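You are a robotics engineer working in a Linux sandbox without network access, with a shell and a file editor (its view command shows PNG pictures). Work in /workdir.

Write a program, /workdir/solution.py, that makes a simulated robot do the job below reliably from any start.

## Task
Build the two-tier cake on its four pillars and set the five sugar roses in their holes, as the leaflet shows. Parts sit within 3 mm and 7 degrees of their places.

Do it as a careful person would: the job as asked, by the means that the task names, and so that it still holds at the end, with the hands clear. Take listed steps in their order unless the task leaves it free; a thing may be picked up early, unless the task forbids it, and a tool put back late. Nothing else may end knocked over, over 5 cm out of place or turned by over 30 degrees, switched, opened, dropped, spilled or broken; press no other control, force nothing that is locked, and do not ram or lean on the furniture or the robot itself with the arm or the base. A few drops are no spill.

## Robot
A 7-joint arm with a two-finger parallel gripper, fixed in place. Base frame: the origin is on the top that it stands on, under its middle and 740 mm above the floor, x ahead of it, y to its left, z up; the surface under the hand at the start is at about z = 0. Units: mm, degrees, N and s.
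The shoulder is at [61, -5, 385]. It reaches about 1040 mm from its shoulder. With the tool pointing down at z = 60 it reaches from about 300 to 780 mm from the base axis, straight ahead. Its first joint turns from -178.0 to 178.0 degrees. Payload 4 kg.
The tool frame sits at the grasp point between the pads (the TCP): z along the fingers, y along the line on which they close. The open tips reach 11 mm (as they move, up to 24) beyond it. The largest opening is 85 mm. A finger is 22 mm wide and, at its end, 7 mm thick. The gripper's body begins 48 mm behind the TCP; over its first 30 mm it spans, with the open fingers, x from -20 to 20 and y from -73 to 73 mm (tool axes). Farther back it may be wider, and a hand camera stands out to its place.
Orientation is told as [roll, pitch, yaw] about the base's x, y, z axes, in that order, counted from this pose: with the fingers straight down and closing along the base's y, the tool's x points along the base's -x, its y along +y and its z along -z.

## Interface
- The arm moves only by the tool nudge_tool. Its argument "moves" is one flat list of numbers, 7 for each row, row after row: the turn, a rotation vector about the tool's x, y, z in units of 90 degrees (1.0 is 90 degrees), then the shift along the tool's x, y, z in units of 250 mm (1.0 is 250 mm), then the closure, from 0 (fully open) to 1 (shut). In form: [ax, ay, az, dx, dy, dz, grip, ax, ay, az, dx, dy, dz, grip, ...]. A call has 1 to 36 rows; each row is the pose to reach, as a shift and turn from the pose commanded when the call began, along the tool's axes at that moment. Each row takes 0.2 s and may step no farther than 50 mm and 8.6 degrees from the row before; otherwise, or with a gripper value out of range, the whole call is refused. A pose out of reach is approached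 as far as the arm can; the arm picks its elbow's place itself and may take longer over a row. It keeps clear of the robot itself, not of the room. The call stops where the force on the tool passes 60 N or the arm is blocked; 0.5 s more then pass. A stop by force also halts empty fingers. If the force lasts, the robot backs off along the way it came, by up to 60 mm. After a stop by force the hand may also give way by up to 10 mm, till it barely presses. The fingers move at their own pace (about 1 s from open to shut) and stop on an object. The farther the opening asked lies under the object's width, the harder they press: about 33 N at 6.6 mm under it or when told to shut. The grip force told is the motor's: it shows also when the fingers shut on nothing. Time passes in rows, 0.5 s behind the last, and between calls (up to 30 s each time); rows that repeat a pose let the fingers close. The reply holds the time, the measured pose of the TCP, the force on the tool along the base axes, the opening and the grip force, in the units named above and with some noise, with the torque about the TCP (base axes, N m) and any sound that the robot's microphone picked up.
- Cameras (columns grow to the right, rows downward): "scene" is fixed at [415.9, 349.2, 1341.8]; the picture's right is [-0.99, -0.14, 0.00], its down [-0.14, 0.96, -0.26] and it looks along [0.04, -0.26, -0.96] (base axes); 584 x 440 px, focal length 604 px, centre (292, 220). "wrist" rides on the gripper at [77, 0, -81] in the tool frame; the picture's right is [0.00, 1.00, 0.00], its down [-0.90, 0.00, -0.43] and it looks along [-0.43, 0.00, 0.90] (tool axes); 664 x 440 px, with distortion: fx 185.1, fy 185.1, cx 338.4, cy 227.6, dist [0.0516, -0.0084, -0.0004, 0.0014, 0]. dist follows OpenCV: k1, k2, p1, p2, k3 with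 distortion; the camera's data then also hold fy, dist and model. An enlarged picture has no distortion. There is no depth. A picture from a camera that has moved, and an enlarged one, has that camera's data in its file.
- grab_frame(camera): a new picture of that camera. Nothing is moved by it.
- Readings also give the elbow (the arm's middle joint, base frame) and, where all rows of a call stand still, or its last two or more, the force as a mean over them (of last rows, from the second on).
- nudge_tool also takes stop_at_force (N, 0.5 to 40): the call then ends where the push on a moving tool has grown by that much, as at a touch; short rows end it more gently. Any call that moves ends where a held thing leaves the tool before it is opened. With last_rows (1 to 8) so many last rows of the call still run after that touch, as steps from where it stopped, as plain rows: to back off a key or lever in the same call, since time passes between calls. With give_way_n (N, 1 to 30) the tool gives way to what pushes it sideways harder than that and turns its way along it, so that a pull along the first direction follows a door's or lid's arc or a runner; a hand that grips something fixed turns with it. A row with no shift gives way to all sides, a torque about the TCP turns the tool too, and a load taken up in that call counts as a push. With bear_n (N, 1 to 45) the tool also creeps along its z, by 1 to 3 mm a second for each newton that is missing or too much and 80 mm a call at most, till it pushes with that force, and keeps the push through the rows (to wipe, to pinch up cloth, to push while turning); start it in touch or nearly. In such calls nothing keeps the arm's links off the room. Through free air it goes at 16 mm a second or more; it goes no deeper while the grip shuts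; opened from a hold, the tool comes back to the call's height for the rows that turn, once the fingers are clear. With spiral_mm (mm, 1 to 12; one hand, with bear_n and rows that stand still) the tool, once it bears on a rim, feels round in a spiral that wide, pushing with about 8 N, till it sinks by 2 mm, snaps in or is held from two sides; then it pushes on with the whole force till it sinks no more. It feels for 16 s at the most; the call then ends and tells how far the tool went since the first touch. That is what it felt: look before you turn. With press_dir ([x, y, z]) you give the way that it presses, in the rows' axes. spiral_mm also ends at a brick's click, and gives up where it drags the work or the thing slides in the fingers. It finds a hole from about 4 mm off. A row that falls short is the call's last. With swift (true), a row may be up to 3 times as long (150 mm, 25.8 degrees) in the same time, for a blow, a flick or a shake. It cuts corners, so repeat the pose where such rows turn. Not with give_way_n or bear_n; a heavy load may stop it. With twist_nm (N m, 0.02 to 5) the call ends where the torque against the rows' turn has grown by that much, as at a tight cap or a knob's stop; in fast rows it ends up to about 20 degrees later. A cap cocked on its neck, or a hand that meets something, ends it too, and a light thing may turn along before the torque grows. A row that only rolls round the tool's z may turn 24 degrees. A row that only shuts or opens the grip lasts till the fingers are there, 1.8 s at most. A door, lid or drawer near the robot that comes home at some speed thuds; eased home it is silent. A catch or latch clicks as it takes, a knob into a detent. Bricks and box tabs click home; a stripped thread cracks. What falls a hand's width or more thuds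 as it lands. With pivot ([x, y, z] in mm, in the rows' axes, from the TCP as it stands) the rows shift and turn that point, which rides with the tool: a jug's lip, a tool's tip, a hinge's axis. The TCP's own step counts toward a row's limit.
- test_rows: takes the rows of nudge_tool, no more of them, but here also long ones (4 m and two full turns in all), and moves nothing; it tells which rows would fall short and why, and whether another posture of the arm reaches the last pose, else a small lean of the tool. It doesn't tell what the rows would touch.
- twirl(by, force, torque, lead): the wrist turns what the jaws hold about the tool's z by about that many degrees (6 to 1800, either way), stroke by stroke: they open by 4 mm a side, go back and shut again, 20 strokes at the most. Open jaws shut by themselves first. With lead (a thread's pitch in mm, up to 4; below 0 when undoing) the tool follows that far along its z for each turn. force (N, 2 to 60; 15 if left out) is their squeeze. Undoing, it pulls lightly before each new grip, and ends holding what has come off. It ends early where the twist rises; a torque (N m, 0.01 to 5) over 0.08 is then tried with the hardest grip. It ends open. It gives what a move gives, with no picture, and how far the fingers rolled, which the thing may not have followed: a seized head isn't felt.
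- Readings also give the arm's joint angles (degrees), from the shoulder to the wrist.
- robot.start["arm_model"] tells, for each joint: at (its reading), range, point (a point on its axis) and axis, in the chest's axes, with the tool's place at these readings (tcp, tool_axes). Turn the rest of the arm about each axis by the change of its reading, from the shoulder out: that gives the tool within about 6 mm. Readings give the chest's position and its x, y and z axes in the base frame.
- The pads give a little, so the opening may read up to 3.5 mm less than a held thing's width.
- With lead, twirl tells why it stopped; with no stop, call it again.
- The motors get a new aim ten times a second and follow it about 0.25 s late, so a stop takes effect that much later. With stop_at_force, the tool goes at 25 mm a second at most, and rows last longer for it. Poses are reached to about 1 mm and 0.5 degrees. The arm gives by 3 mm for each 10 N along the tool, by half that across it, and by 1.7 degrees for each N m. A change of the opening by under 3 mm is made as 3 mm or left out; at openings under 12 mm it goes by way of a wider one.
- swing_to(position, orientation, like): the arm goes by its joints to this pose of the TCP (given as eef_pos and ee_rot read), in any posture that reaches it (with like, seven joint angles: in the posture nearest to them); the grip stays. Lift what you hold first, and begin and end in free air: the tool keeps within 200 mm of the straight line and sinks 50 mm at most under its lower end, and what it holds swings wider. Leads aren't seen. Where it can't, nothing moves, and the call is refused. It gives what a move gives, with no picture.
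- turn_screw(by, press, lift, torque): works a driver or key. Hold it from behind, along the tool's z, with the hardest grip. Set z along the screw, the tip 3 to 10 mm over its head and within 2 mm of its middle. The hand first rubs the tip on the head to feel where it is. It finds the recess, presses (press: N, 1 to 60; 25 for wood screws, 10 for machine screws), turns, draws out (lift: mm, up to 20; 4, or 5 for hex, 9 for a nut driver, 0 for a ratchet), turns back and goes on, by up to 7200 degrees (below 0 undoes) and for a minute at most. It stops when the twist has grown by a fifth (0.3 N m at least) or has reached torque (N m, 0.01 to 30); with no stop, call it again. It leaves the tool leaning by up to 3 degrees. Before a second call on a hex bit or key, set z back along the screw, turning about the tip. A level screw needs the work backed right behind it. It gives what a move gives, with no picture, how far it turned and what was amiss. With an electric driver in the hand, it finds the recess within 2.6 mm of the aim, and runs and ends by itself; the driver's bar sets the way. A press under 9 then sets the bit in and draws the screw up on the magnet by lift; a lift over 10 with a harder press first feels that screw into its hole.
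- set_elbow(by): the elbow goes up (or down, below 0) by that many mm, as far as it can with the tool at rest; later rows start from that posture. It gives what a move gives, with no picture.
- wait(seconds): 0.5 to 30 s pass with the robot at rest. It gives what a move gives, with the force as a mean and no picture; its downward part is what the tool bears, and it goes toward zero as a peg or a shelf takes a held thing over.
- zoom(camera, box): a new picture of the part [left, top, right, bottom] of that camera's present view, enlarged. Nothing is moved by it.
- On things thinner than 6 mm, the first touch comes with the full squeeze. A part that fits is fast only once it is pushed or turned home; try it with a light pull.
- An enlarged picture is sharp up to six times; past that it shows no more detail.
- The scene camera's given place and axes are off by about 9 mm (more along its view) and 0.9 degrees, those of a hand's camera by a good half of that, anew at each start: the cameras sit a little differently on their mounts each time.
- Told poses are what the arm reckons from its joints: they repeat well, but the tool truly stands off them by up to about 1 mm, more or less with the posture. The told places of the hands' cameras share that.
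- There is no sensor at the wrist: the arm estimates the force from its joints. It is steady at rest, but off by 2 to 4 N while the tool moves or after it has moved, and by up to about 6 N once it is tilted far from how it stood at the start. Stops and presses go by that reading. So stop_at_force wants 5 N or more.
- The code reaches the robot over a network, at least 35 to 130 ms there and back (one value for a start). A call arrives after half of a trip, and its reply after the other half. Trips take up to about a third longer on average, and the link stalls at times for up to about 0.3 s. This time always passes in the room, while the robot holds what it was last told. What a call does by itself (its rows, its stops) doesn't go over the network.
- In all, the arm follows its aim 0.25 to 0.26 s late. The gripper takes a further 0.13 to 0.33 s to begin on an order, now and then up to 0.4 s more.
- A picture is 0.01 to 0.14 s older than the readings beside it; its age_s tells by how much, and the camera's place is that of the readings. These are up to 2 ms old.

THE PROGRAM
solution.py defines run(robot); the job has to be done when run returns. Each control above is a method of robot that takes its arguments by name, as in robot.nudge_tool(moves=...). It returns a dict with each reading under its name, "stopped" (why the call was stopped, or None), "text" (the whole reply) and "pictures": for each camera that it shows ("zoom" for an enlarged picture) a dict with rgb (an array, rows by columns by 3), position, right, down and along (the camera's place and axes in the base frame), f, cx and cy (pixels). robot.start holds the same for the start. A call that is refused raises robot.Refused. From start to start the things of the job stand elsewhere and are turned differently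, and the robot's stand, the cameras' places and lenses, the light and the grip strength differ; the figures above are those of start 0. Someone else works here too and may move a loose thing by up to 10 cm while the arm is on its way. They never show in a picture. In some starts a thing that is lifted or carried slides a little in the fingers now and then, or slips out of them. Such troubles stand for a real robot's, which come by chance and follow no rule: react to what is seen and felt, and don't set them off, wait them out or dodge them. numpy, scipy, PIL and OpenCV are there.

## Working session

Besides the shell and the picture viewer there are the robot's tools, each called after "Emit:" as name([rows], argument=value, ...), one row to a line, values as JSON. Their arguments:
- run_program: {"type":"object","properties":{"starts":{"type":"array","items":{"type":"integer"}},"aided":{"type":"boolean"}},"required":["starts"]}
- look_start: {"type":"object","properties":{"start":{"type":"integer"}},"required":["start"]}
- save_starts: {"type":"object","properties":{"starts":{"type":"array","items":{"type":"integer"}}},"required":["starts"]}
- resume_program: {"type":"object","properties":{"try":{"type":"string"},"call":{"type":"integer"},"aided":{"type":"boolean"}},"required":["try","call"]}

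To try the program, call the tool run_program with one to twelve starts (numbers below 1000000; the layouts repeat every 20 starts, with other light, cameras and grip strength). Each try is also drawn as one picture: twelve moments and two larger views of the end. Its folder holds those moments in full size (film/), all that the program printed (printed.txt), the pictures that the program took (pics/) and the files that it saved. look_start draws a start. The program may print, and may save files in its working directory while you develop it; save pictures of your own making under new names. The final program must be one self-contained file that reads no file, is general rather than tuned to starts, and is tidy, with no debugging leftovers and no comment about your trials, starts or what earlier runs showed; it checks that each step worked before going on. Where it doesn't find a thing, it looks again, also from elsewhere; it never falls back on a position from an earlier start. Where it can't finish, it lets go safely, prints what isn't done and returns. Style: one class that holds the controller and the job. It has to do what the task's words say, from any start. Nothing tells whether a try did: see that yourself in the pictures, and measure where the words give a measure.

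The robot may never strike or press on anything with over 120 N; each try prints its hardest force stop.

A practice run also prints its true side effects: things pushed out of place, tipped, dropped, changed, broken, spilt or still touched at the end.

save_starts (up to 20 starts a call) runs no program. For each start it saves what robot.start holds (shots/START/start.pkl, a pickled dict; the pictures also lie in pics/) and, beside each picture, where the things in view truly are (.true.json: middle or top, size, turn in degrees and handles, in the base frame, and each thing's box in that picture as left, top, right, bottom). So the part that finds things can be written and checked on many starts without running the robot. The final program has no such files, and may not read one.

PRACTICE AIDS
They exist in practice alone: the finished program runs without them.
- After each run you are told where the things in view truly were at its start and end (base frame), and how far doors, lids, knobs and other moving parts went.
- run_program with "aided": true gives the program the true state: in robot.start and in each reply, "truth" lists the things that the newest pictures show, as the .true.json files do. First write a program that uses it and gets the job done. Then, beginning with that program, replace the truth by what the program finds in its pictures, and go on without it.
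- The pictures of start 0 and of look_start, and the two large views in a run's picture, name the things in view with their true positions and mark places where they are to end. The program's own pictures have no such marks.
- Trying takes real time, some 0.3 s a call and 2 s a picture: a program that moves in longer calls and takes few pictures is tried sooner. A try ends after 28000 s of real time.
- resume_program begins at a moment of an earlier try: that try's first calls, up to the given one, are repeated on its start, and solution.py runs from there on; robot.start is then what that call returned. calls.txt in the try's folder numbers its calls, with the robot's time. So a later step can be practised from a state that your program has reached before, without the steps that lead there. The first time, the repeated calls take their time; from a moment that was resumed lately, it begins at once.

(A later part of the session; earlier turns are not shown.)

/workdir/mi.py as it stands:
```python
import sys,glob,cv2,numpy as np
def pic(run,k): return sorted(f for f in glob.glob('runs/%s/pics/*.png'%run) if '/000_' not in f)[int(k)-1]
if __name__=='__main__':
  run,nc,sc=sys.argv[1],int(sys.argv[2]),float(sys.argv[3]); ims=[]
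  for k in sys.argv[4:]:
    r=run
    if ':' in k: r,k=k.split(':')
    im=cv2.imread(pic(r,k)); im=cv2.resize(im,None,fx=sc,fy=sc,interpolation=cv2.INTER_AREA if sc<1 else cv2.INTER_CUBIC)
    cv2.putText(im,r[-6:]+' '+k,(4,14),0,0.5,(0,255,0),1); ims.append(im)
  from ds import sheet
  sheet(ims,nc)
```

Emit:
run_program(starts=[42,44,46,48,51,53], aided=true)

```text
start 42: the program ran to its end; ended at 395 s after 306 calls; force stops 0; side effects: none; picture: runs/043_start42/film.png
truly, at the start (base frame, mm): large iced cake middle [450.0, 46.0, 50.0], turned 177.0 degrees; cake pillar middle [614.0, 113.0, 73.0], turned 177.0 degrees; cake pillar middle [612.0, 63.0, 73.0], turned 177.0 degrees; cake pillar middle [609.0, 11.0, 73.0], turned 177.0 degrees; cake pillar middle [606.0, -37.0, 73.0], turned 177.0 degrees; pink sugar rose middle [707.0, 173.0, 39.0], turned 177.0 degrees; pink sugar rose middle [698.0, 8.0, 39.0], turned 177.0 degrees; yellow sugar rose middle [704.0, 118.0, 39.0], turned 177.0 degrees; yellow sugar rose middle [696.0, -47.0, 39.0], turned 177.0 degrees; small iced cake middle [247.0, 86.0, 74.0], turned 177.0 degrees; red sugar rose middle [701.0, 63.0, 42.0], turned 177.0 degrees; wooden pastry board middle [451.0, 76.0, 6.0], turned 177.0 degrees
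truly, at the end (base frame, mm): large iced cake middle [450.0, 46.0, 50.0], turned 177.0 degrees; pink sugar rose middle [388.0, 49.0, 88.0], turned 87.0 degrees; pink sugar rose middle [512.0, 43.0, 88.0], turned 87.0 degrees; yellow sugar rose middle [453.0, 107.0, 88.0], turned 178.0 degrees; small iced cake middle [450.0, 46.0, 169.0], turned 177.0 degrees; red sugar rose middle [450.0, 46.0, 203.0], turned 133.0 degrees; wooden pastry board middle [451.0, 76.0, 6.0], turned 177.0 degrees; pillar holder middle [612.0, 38.0, 29.0], turned 176.0 degrees; beech riser middle [247.0, 86.0, 28.0], turned 177.0 degrees; tiered cake leaflet middle [501.0, -243.0, 133.0], turned 175.0 degrees; rose holder middle [702.0, 63.0, 25.0], turned 177.0 degrees
held 71 pic 17 pillar d 3.4 [-4.7 -0.5 79.4] [0.9 0.2] err [-1.1 -1.8  1.2] 1 17.3
held 76 pic 19 pillar d 3.4 [-1.3  0.1 78.9] [-1.  -0.6] err [ 1.  -0.3  1.8] 2 17.3
held 81 pic 21 pillar d 3.2 [-4.4  0.4 79.2] [0.3 0.5] err [-0.8 -1.7  0.6] 1 17.3
held 105 pic 26 pillar d 2.9 [-2.9  0.2 78.7] [1.2 0.6] err [-0.7 -1.7  1.4] 0 17.3
held 110 pic 28 pillar d 3.0 [ 0.   0.9 78.4] [-1.  -0.4] err [ 0.9 -0.1  1.9] 1 17.3
The cake is built.
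t 395.1 calls 306 pics 70

start 44: the program ran to its end; ended at 376 s after 301 calls; force stops 0; side effects: none; picture: runs/043_start44/film.png
truly, at the start (base frame, mm): large iced cake middle [510.0, 16.0, 50.0], turned 180.0 degrees; cake pillar middle [656.0, 2.0, 73.0], turned 176.0 degrees; cake pillar middle [654.0, -48.0, 73.0], turned 176.0 degrees; cake pillar middle [649.0, -99.0, 73.0], turned 176.0 degrees; cake pillar middle [645.0, -148.0, 73.0], turned 176.0 degrees; pink sugar rose middle [750.0, 60.0, 39.0], turned 176.0 degrees; pink sugar rose middle [738.0, -105.0, 39.0], turned 176.0 degrees; yellow sugar rose middle [746.0, 5.0, 39.0], turned 176.0 degrees; yellow sugar rose middle [735.0, -160.0, 39.0], turned 176.0 degrees; small iced cake middle [289.0, -17.0, 74.0], turned 176.0 degrees; red sugar rose middle [742.0, -50.0, 42.0], turned 176.0 degrees; wooden pastry board middle [493.0, -32.0, 6.0], turned 176.0 degrees; pillar holder middle [650.0, -73.0, 29.0], turned 176.0 degrees; beech riser middle [289.0, -17.0, 28.0], turned 176.0 degrees; rose holder middle [742.0, -50.0, 25.0], turned 176.0 degrees
truly, at the end (base frame, mm): large iced cake middle [510.0, 16.0, 50.0], turned 180.0 degrees; pink sugar rose middle [571.0, 16.0, 88.0], turned 89.0 degrees; yellow sugar rose middle [510.0, 78.0, 88.0], turned 180.0 degrees; small iced cake middle [510.0, 16.0, 169.0], turned 180.0 degrees; red sugar rose middle [510.0, 16.0, 203.0], turned 131.0 degrees; wooden pastry board middle [493.0, -32.0, 6.0], turned 176.0 degrees; pillar holder middle [652.0, -73.0, 29.0], turned 175.0 degrees; beech riser middle [289.0, -17.0, 28.0], turned 176.0 degrees; rose holder middle [744.0, -50.0, 25.0], turned 176.0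 degrees; tiered cake leaflet middle [550.0, -332.0, 133.0], turned 180.0 degrees
held 70 pic 17 pillar d inf [-1.8 -0.3 79.8] [ 0.1 -0.2] err [0.1 0.5 0.7] 1 17.0
held 79 pic 20 pillar d inf [-1.9 -0.6 79.9] [-0. -0.] err [-0.2  1.1  0.8] 1 17.0
held 102 pic 25 pillar d 3.6 [-4.3 -0.1 80.5] [1.1 0.8] err [-1.5 -1.3  0.4] 1 17.0
held 107 pic 27 pillar d 3.5 [-0.7  0.1 79.9] [-0.9 -0.8] err [0.3 1.  0.9] 2 17.0
held 112 pic 29 pillar d inf [-0.8  0.1 80.1] [ 0. -0.] err [-0.2  0.9  0.9] 1 17.0
The cake is built.
t 376.2 calls 301 pics 69

start 46: the program ran to its end; ended at 369 s after 291 calls; force stops 0; side effects: none; picture: runs/043_start46/film.png
truly, at the start (base frame, mm): large iced cake middle [426.0, -27.0, 50.0], turned 101.0 degrees; cake pillar middle [603.0, 85.0, 73.0], turned 178.0 degrees; cake pillar middle [602.0, 36.0, 73.0], turned 178.0 degrees; cake pillar middle [600.0, -16.0, 73.0], turned 178.0 degrees; cake pillar middle [598.0, -65.0, 73.0], turned 178.0 degrees; pink sugar rose middle [695.0, 147.0, 39.0], turned 178.0 degrees; pink sugar rose middle [689.0, -18.0, 39.0], turned 178.0 degrees; yellow sugar rose middle [693.0, 92.0, 39.0], turned 178.0 degrees; yellow sugar rose middle [687.0, -73.0, 39.0], turned 178.0 degrees; small iced cake middle [237.0, 53.0, 74.0], turned 178.0 degrees; red sugar rose middle [691.0, 37.0, 42.0], turned 178.0 degrees; wooden pastry board middle [441.0, 46.0, 6.0], turned 178.0 degrees; pillar holder middle [600.0, 10.0, 29.0], turned 178.0 degrees; rose holder middle [691.0, 37.0, 25.0], turned 178.0 degrees; beech riser middle [237.0, 53.0, 28.0], turned 178.0 degrees
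truly, at the end (base frame, mm): large iced cake middle [427.0, -28.0, 50.0], turned 101.0 degrees; pink sugar rose middle [487.0, -16.0, 88.0], turned 101.0 degrees; yellow sugar rose middle [416.0, 32.0, 88.0], turned -170.0 degrees; small iced cake middle [425.0, -22.0, 169.0], turned -160.0 degrees; red sugar rose middle [425.0, -23.0, 204.0], turned 133.0 degrees; wooden pastry board middle [441.0, 46.0, 6.0], turned 178.0 degrees; pillar holder middle [601.0, 10.0, 29.0], turned 178.0 degrees; beech riser middle [237.0, 53.0, 28.0], turned 178.0 degrees; tiered cake leaflet middle [556.0, -299.0, 133.0], turned -176.0 degrees; rose holder middle [691.0, 37.0, 25.0], turned 178.0 degrees
held 66 pic 16 pillar d 3.3 [-3.1 -1.5 79.4] [1.  0.5] err [-0.8  0.8  0.7] 1 17.1
held 116 pic 27 pillar d 3.5 [-3.3 -0.  79.3] [0.1 0.1] err [-0.4  1.5  1.3] 0 17.1
held 142 pic 33 pink rose d 3.4 [ 4.3 -0.8 43.9] [ 0.  -0.1] err [-0.7  1.4  1. ] 0 26.4
held 167 pic 39 pink rose d 3.6 [ 4.3 -0.5 43.4] [ 0.1 -0.2] err [-1.   1.1  1. ] 0 26.4
held 192 pic 45 yellow rose d 2.7 [ 5.  -0.4 43.7] [0.3 0.2] err [-0.2  1.2  0.7] 0 26.4
The cake is built.
t 368.7 calls 291 pics 67

start 48: the program ran to its end; ended at 371 s after 284 calls; force stops 0; side effects: none; picture: runs/043_start48/film.png
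truly, at the start (base frame, mm): large iced cake middle [446.0, 27.0, 50.0], turned 180.0 degrees; cake pillar middle [607.0, 101.0, 73.0], turned 180.0 degrees; cake pillar middle [608.0, 52.0, 73.0], turned 180.0 degrees; cake pillar middle [607.0, 0.0, 73.0], turned 180.0 degrees; cake pillar middle [606.0, -49.0, 73.0], turned 180.0 degrees; pink sugar rose middle [697.0, 165.0, 39.0], turned 180.0 degrees; pink sugar rose middle [696.0, 0.0, 39.0], turned 180.0 degrees; yellow sugar rose middle [697.0, 110.0, 39.0], turned 180.0 degrees; yellow sugar rose middle [696.0, -55.0, 39.0], turned 180.0 degrees; small iced cake middle [241.0, 58.0, 74.0], turned 180.0 degrees; red sugar rose middle [696.0, 55.0, 42.0], turned 180.0 degrees; wooden pastry board middle [446.0, 57.0, 6.0], turned 180.0 degrees; beech riser middle [241.0, 58.0, 28.0], turned 180.0 degrees
truly, at the end (base frame, mm): large iced cake middle [446.0, 27.0, 50.0], turned 180.0 degrees; pink sugar rose middle [508.0, 26.0, 88.0], turned 89.0 degrees; yellow sugar rose middle [447.0, 89.0, 88.0], turned 180.0 degrees; small iced cake middle [446.0, 27.0, 169.0], turned 179.0 degrees; red sugar rose middle [446.0, 28.0, 203.0], turned 134.0 degrees; wooden pastry board middle [446.0, 57.0, 6.0], turned 180.0 degrees; pillar holder middle [606.0, 26.0, 29.0], turned -180.0 degrees; tiered cake leaflet middle [386.0, -235.0, 133.0], turned 177.0 degrees; beech riser middle [241.0, 58.0, 28.0], turned 180.0 degrees; rose holder middle [697.0, 55.0, 25.0], turned 180.0 degrees
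held 66 pic 16 pillar d 2.8 [-2.7  1.5 79.8] [0.8 1.4] err [ 0.2 -0.4  0.2] 1 17.1
The cake is built.
t 371.0 calls 284 pics 63

start 51: the program ran to its end; ended at 381 s after 299 calls; force stops 0; side effects: none; picture: runs/043_start51/film.png
truly, at the start (base frame, mm): large iced cake middle [350.0, 273.0, 50.0], turned -130.0 degrees; cake pillar middle [396.0, 444.0, 73.0], turned -130.0 degrees; cake pillar middle [434.0, 413.0, 73.0], turned -130.0 degrees; cake pillar middle [474.0, 379.0, 73.0], turned -130.0 degrees; cake pillar middle [511.0, 347.0, 73.0], turned -130.0 degrees; pink sugar rose middle [404.0, 554.0, 39.0], turned -130.0 degrees; pink sugar rose middle [530.0, 448.0, 39.0], turned -130.0 degrees; yellow sugar rose middle [446.0, 519.0, 39.0], turned -130.0 degrees; yellow sugar rose middle [572.0, 413.0, 39.0], turned -130.0 degrees; small iced cake middle [195.0, 136.0, 74.0], turned -130.0 degrees; red sugar rose middle [488.0, 484.0, 42.0], turned -130.0 degrees; tiered cake leaflet middle [563.0, 65.0, 133.0], turned -138.0 degrees
truly, at the end (base frame, mm): large iced cake middle [350.0, 273.0, 50.0], turned -130.0 degrees; pink sugar rose middle [311.0, 226.0, 88.0], turned 140.0 degrees; pink sugar rose middle [390.0, 320.0, 88.0], turned 140.0 degrees; yellow sugar rose middle [303.0, 313.0, 88.0], turned -130.0 degrees; small iced cake middle [350.0, 273.0, 169.0], turned -130.0 degrees; red sugar rose middle [349.0, 273.0, 203.0], turned -175.0 degrees; wooden pastry board middle [327.0, 292.0, 6.0], turned -130.0 degrees; pillar holder middle [455.0, 397.0, 29.0], turned -130.0 degrees; beech riser middle [195.0, 136.0, 28.0], turned -130.0 degrees; tiered cake leaflet middle [563.0, 65.0, 133.0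], turned -138.0 degrees; rose holder middle [490.0, 485.0, 25.0], turned -130.0 degrees
held 76 pic 19 pillar d 2.7 [-1.8 -0.3 78. ] [-0.1 -1. ] err [0.5 0.8 2.3] 1 17.3
held 81 pic 21 pillar d 2.9 [-4.6 -0.8 78.6] [0.1 0.8] err [ 0.1 -0.8  1.6] 1 17.3
held 126 pic 30 pillar d 3.0 [-2.5 -1.5 77.1] [ 0.9 -0.4] err [0.8 0.7 2.1] 0 17.3
held 176 pic 41 pink rose d 2.8 [ 5.3 -1.3 43.3] [-0.1 -0.1] err [-0.5  1.3  1.1] 1 26.5
The cake is built.
t 381.2 calls 299 pics 68

start 53: the program ran to its end; ended at 340 s after 271 calls; force stops 0; side effects: none; picture: runs/043_start53/film.png
truly, at the start (base frame, mm): large iced cake middle [420.0, 47.0, 50.0], turned -87.0 degrees; cake pillar middle [600.0, 43.0, 73.0], turned 180.0 degrees; cake pillar middle [601.0, -6.0, 73.0], turned 180.0 degrees; cake pillar middle [600.0, -58.0, 73.0], turned 180.0 degrees; cake pillar middle [599.0, -107.0, 73.0], turned 180.0 degrees; pink sugar rose middle [690.0, 108.0, 39.0], turned 180.0 degrees; pink sugar rose middle [689.0, -57.0, 39.0], turned 180.0 degrees; yellow sugar rose middle [690.0, 53.0, 39.0], turned 180.0 degrees; yellow sugar rose middle [689.0, -112.0, 39.0], turned 180.0 degrees; small iced cake middle [234.0, 0.0, 74.0], turned 180.0 degrees; red sugar rose middle [689.0, -2.0, 42.0], turned 180.0 degrees; tiered cake leaflet middle [618.0, -313.0, 133.0], turned -175.0 degrees; pillar holder middle [599.0, -32.0, 29.0], turned 180.0 degrees; wooden pastry board middle [439.0, -1.0, 6.0], turned 180.0 degrees
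truly, at the end (base frame, mm): large iced cake middle [420.0, 47.0, 50.0], turned -87.0 degrees; cake pillar middle [393.0, 71.0, 92.0], turned 48.0 degrees; cake pillar middle [396.0, 20.0, 92.0], turned 138.0 degrees; cake pillar middle [444.0, 73.0, 92.0], turned 138.0 degrees; cake pillar middle [447.0, 23.0, 92.0], turned 48.0 degrees; pink sugar rose middle [358.0, 44.0, 88.0], turned 106.0 degrees; pink sugar rose middle [474.0, 45.0, 96.0], turned 117.0 degrees; yellow sugar rose middle [690.0, 53.0, 39.0], turned 180.0 degrees; yellow sugar rose middle [689.0, -112.0, 39.0], turned 180.0 degrees; small iced cake middle [234.0, 0.0, 74.0], turned 180.0 degrees; red sugar rose middle [689.0, -2.0, 42.0], turned 180.0 degrees; wooden pastry board middle [439.0, -1.0, 6.0], turned 180.0 degrees; pillar holder middle [600.0, -32.0, 29.0], turned 180.0 degrees; tiered cake leaflet middle [618.0, -313.0, 133.0], turned -175.0 degrees; beech riser middle [234.0, 0.0, 28.0], turned 180.0 degrees; rose holder middle [689.0, -2.0, 25.0], turned 180.0 degrees
held 71 pic 17 pillar d 0.7 [-2.1 -0.5 77.3] [0.3 0.1] err [-0.9  0.1  2.9] 1 17.3
held 145 pic 32 pink rose d 0.1 [ 5.6  0.7 43.1] [-0.1  0.1] err [-2.6 -0.4  0.5] 0 25.5
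held 165 pic 36 pink rose d 5.6 [ 2.   0.9 43.8] [-0.2 -0. ] err [-5.5 -0.9 -4.7] 0 25.2
held 166 pic 37 pink rose d 0.1 [ 1.9  0.9 43.9] [-0.2 -0. ] err [-5.7 -0.9 -4.7] 0 25.2
held 170 pic 38 pink rose d 0.5 [ 2.3  1.1 43.8] [ 0.1 -0.1] err [-5.3 -1.6 -4.7] 1 25.2
lower 178 left 5.1 [486.5  50.5 119. ]
held 184 pic 40 pink rose d 2.3 [ 0.   0.8 44.2] [-0.1 -0.1] err [-8.1 -1.  -6.2] 0 25.2
held 188 pic 41 pink rose d 0.8 [ 0.8  0.9 44.1] [0.1 0.4] err [-6.9 -0.9 -6.8] 1 25.2
lower 199 left 5.5 [488.8  51.1 119.2]
held 205 pic 43 pink rose d 0.8 [ 0.   0.7 44.2] [0.2 0.1] err [-8.4 -0.6 -7.5] 1 25.2
held 209 pic 44 pink rose d 0.1 [ 0.1  0.6 44.2] [0.2 0.1] err [-7.8 -0.7 -7.6] 1 25.2
lower 216 left 6.5 [490.1  51.6 119.9]
held 222 pic 46 pink rose d 0.2 [ 0.3  0.5 44.2] [ 0.2 -0.1] err [-8.1 -1.1 -8.4] 2 25.2
held 226 pic 47 pink rose d 0.3 [ 0.1  0.3 44.2] [ 0.2 -0.1] err [-8.5 -0.6 -8.5] 2 25.2
lower 230 left 6.7 [489.4  50.1 120.7]
held 236 pic 49 pink rose d 0.3 [ 0.2  0.6 44.2] [-0.   0.2] err [-8.2 -1.1 -8.5] 2 25.2
held 240 pic 50 pink rose d 0.4 [ 0.4  0.2 44.1] [ 0.1 -0.3] err [-8.5 -0.2 -8.6] 2 25.2
lower 246 left 4.8 [488.3  50.  118.7]
seated 250 pink rose False [ 6.1  4.5 -7.5] 64
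Stopped: no pink rose was found. Not done: pink rose 2, yellow rose 1, yellow rose 2, small tier, red rose.
t 340.1 calls 271 pics 61
```

```bash
cd /workdir; grep -v "^    " runs/043_start46/log.txt | tail -22 | cut -c1-150; grep -A22 "^grip_tier" runs/043_start46/log.txt | grep "^    " | cut -c1-100; echo; sed -n '/^seated.*pillar/h;$!d' /dev/null; awk '$1>=131 && $1<=178 || /^held 1[3-7]/' runs/043_start53/log.txt | cut -c1-130 | grep -v "^[a-gi-zA-Z]" | head -50; python mi.py 043_start53 3 0.8 29 31 32 34 36 38
```

```text
fetch 212 yellow rose True 26.4
held 217 pic 51 yellow rose d 2.2 [ 5.7 -0.  43.4] [-0.3 -0.1] err [-0.3  2.   1.1] 1 26.4
held 221 pic 52 yellow rose d 0.2 [ 5.6 -0.  43.4] [ 0.  -0.1] err [-0.8  1.7  1.2] 0 26.4
lower 223 left 0.2 [437.2 -84.4 114. ]
seated 227 yellow rose True [-0.4  1.4  0.5] 0
spot_tier 232 pic 55 [236.3  54.1  45.7] (array([-0.7,  1.1,  1.7]), 0, 178.0)
spot_tier 235 pic 56 [236.4  55.9  45.3] (array([-0.6,  2.9,  1.3]), 0, 178.0)
tier 239 [236.3  54.1  45.7] [-0.7  1.1  1.7] feet err -0.3
pins 242 [-1.   2.8] 0.6
spot_tier 246 pic 59 [235.9  53.9  45.3] (array([-1.1,  0.9,  1.3]), 0, 178.0)
lower 248 left 0.7 [236.5  53.7  87.6]
held 257 pic 60 small tier d 0.8 [15.9 -0.8 38.9] [-0.8 -0.8] err [-1.   0.8  2.1] 0 70.8
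grip_tier 257 True 70.8 2.1
held 261 pic 61 small tier d 0.7 [15.5 -0.5 39.7] [0.4 0.8] err [-0.6  0.8  0.8] 1 70.8
spot_tier 268 pic 62 [424.2 -21.4 139.2] (array([-0.8,  0.6,  0.2]), 1, -160.0)
next 268 red rose [690.   39.9  20.5] {'pink rose': 0, 'yellow rose': 0, 'red rose': 0, 'pillar': 0}
lower 274 left 0.7 [690.6  39.8  67.6]
fetch 276 red rose True 35.7
held 281 pic 65 red rose d 2.1 [ 6.3 -0.6 46.8] [-0.  -0.3] err [0.3 1.5 1.3] 0 35.7
held 284 pic 66 red rose d 0.3 [ 6.1 -0.8 46.9] [-0.1  0.1] err [-0.4  1.7  1.4] 0 35.7
lower 286 left 0.4 [427.1 -20.  229.5]
seated 290 red rose True [-0.4  2.2 -0.3] 0
    258 nudge_tool 326.1 [235.3, 53.9, 208.5] 70.8 2.0 [-0.1, -0.3, -4.1] 
    259 nudge_tool 330.4 [426.3, -24.0, 208.2] 70.8 2.0 [-1.1, -1.1, -2.9] 
    262 nudge_tool 332.8 [425.9, -23.2, 202.4] 70.8 1.8 [0.7, -2.1, -3.3] 
    263 nudge_tool 334.0 [425.8, -23.6, 191.4] 70.8 2.5 [-0.2, 0.0, -2.7] 
    264 nudge_tool 334.9 [425.4, -22.5, 191.4] 78.0 5.0 [0.0, -0.9, -2.1] 
    265 nudge_tool 336.6 [425.1, -23.5, 191.3] 84.9 0.0 [-0.2, -1.2, 0.4] 
    266 nudge_tool 339.7 [425.2, -23.9, 241.7] 84.9 0.1 [0.0, -1.2, -2.0] 
    269 nudge_tool 343.6 [689.8, 40.2, 242.0] 56.1 0.1 [0.2, -0.4, 0.3] 
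    270 nudge_tool 345.4 [689.0, 39.5, 99.5] 56.1 0.0 [0.0, -0.2, 1.3] 
    273 nudge_tool 347.2 [691.1, 40.7, 100.0] 56.1 0.1 [-0.7, -0.7, -0.4] 
    274 nudge_tool 349.1 [690.6, 39.8, 67.6] 56.1 0.0 [0.2, -0.5, -0.7] 
    275 nudge_tool 350.6 [690.9, 40.1, 67.7] 35.7 42.6 [-1.4, -1.7, -0.3] 
    276 nudge_tool 352.1 [690.6, 40.5, 108.2] 35.7 43.4 [-0.8, -0.3, -2.2] 
    277 nudge_tool 354.3 [690.5, 39.9, 264.0] 35.7 42.6 [0.1, -1.3, -0.5] 
    278 nudge_tool 357.2 [373.3, -70.9, 303.3] 35.7 43.1 [0.9, -1.1, 0.4] 
    282 nudge_tool 359.6 [427.1, -18.9, 273.7] 35.7 42.9 [-1.1, -1.7, -0.6] 

    133 nudge_tool 184.1 [689.4, 108.0, 92.6] 46.2 0.0 [-0.5, -0.9, 0.0] 
    134 nudge_tool 185.8 [689.5, 108.6, 63.9] 46.2 0.1 [-1.3, 0.3, 0.0] 
    135 nudge_tool 187.2 [689.4, 108.6, 63.9] 26.5 22.8 [-1.4, 0.3, 0.2] 
    136 nudge_tool 188.6 [689.3, 108.3, 103.8] 26.5 22.8 [0.3, 0.9, 0.1] 
    137 nudge_tool 190.4 [688.9, 108.8, 208.8] 25.5 23.2 [-0.2, -0.7, -0.6] 
    138 nudge_tool 193.6 [359.5, 40.1, 268.6] 25.5 23.0 [-0.7, 0.4, 1.2] 
held 141 pic 31 pink rose d 2.2 [ 5.5  0.8 43.1] [-0.1  0.1] err [-2.2 -0.5  0.1] 0 25.5
    142 nudge_tool 196.2 [358.6, 43.5, 208.0] 25.5 23.1 [-1.8, 0.9, 0.3] 
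    143 nudge_tool 197.2 [358.4, 44.5, 158.4] 25.5 23.3 [-1.1, 1.4, -0.9] 
held 145 pic 32 pink rose d 0.1 [ 5.6  0.7 43.1] [-0.1  0.1] err [-2.6 -0.4  0.5] 0 25.5
    146 nudge_tool 199.4 [358.1, 43.9, 142.7] 25.5 22.8 [-1.0, 0.2, -0.4] 
    147 nudge_tool 201.6 [358.1, 44.1, 113.7] 25.5 22.7 [-0.8, 0.0, -0.4] 
    148 nudge_tool 203.0 [358.0, 44.0, 113.7] 40.5 0.1 [-0.7, 0.0, -0.3] 
    149 nudge_tool 204.6 [357.8, 44.2, 183.8] 40.5 0.0 [0.1, 1.4, 0.5] 
    152 nudge_tool 207.1 [357.6, 44.0, 190.2] 46.2 0.0 [-0.1, 0.4, 0.9] 
    153 nudge_tool 210.3 [689.1, -56.3, 189.1] 46.2 0.0 [-0.8, -0.3, -0.3] 
    154 nudge_tool 211.8 [688.2, -56.9, 92.0] 46.2 0.2 [-0.9, 0.8, -0.5] 
    157 nudge_tool 213.9 [689.4, -55.6, 92.4] 46.2 0.0 [-0.6, 0.4, 0.0] 
    158 nudge_tool 215.6 [688.8, -56.0, 63.9] 46.2 0.1 [-0.4, -0.2, 0.2] 
    159 nudge_tool 217.0 [688.9, -56.1, 64.0] 26.5 22.9 [-0.4, -0.1, 0.6] 
    160 nudge_tool 218.4 [688.2, -56.2, 103.7] 26.5 22.7 [-0.6, 0.8, -1.3] 
    161 nudge_tool 220.2 [688.4, -56.4, 209.2] 26.5 23.4 [-0.2, -0.1, 0.5] 
    162 nudge_tool 223.4 [359.6, 39.7, 268.5] 25.2 22.7 [-1.3, -0.5, 0.2] 
held 165 pic 36 pink rose d 5.6 [ 2.   0.9 43.8] [-0.2 -0. ] err [-5.5 -0.9 -4.7] 0 25.2
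held 166 pic 37 pink rose d 0.1 [ 1.9  0.9 43.9] [-0.2 -0. ] err [-5.7 -0.9 -4.7] 0 25.2
    167 nudge_tool 226.7 [486.9, 50.0, 208.4] 25.2 22.2 [-0.8, 0.6, 0.2] 
    168 nudge_tool 227.7 [486.4, 49.6, 158.5] 25.2 23.0 [-0.7, -0.2, 0.9] 
held 170 pic 38 pink rose d 0.5 [ 2.3  1.1 43.8] [ 0.1 -0.1] err [-5.3 -1.6 -4.7] 1 25.2
    171 nudge_tool 229.9 [485.5, 49.6, 142.6] 25.2 23.2 [0.1, 0.6, -0.7] 
    172 nudge_tool 232.2 [486.1, 50.0, 122.7] 25.2 23.1 [-0.5, 1.2, 1.8] stopped in row 8: the force on the tool changed by as muc
    173 nudge_tool 233.0 [485.6, 49.9, 126.1] 25.2 22.6 [-0.5, 1.0, 0.3] 
    174 nudge_tool 234.2 [485.7, 49.9, 124.7] 25.2 22.8 [-0.3, 0.7, 2.4] stopped in row 3: the force on the tool changed by as muc
    175 nudge_tool 235.2 [485.2, 49.9, 128.5] 25.2 22.6 [-0.8, 0.0, 1.1] 
    176 nudge_tool 237.0 [486.8, 50.3, 120.4] 25.2 22.6 [-1.0, -0.6, 0.3] stopped in row 4: the force on the tool changed by as mu
    177 nudge_tool 237.8 [486.0, 50.4, 122.8] 25.2 23.2 [-2.7, -0.4, 0.2] 
    178 nudge_tool 239.4 [486.5, 50.5, 119.0] 25.2 22.9 [-1.6, -1.3, 2.5] stopped in row 3: the force on the tool changed by as mu
```

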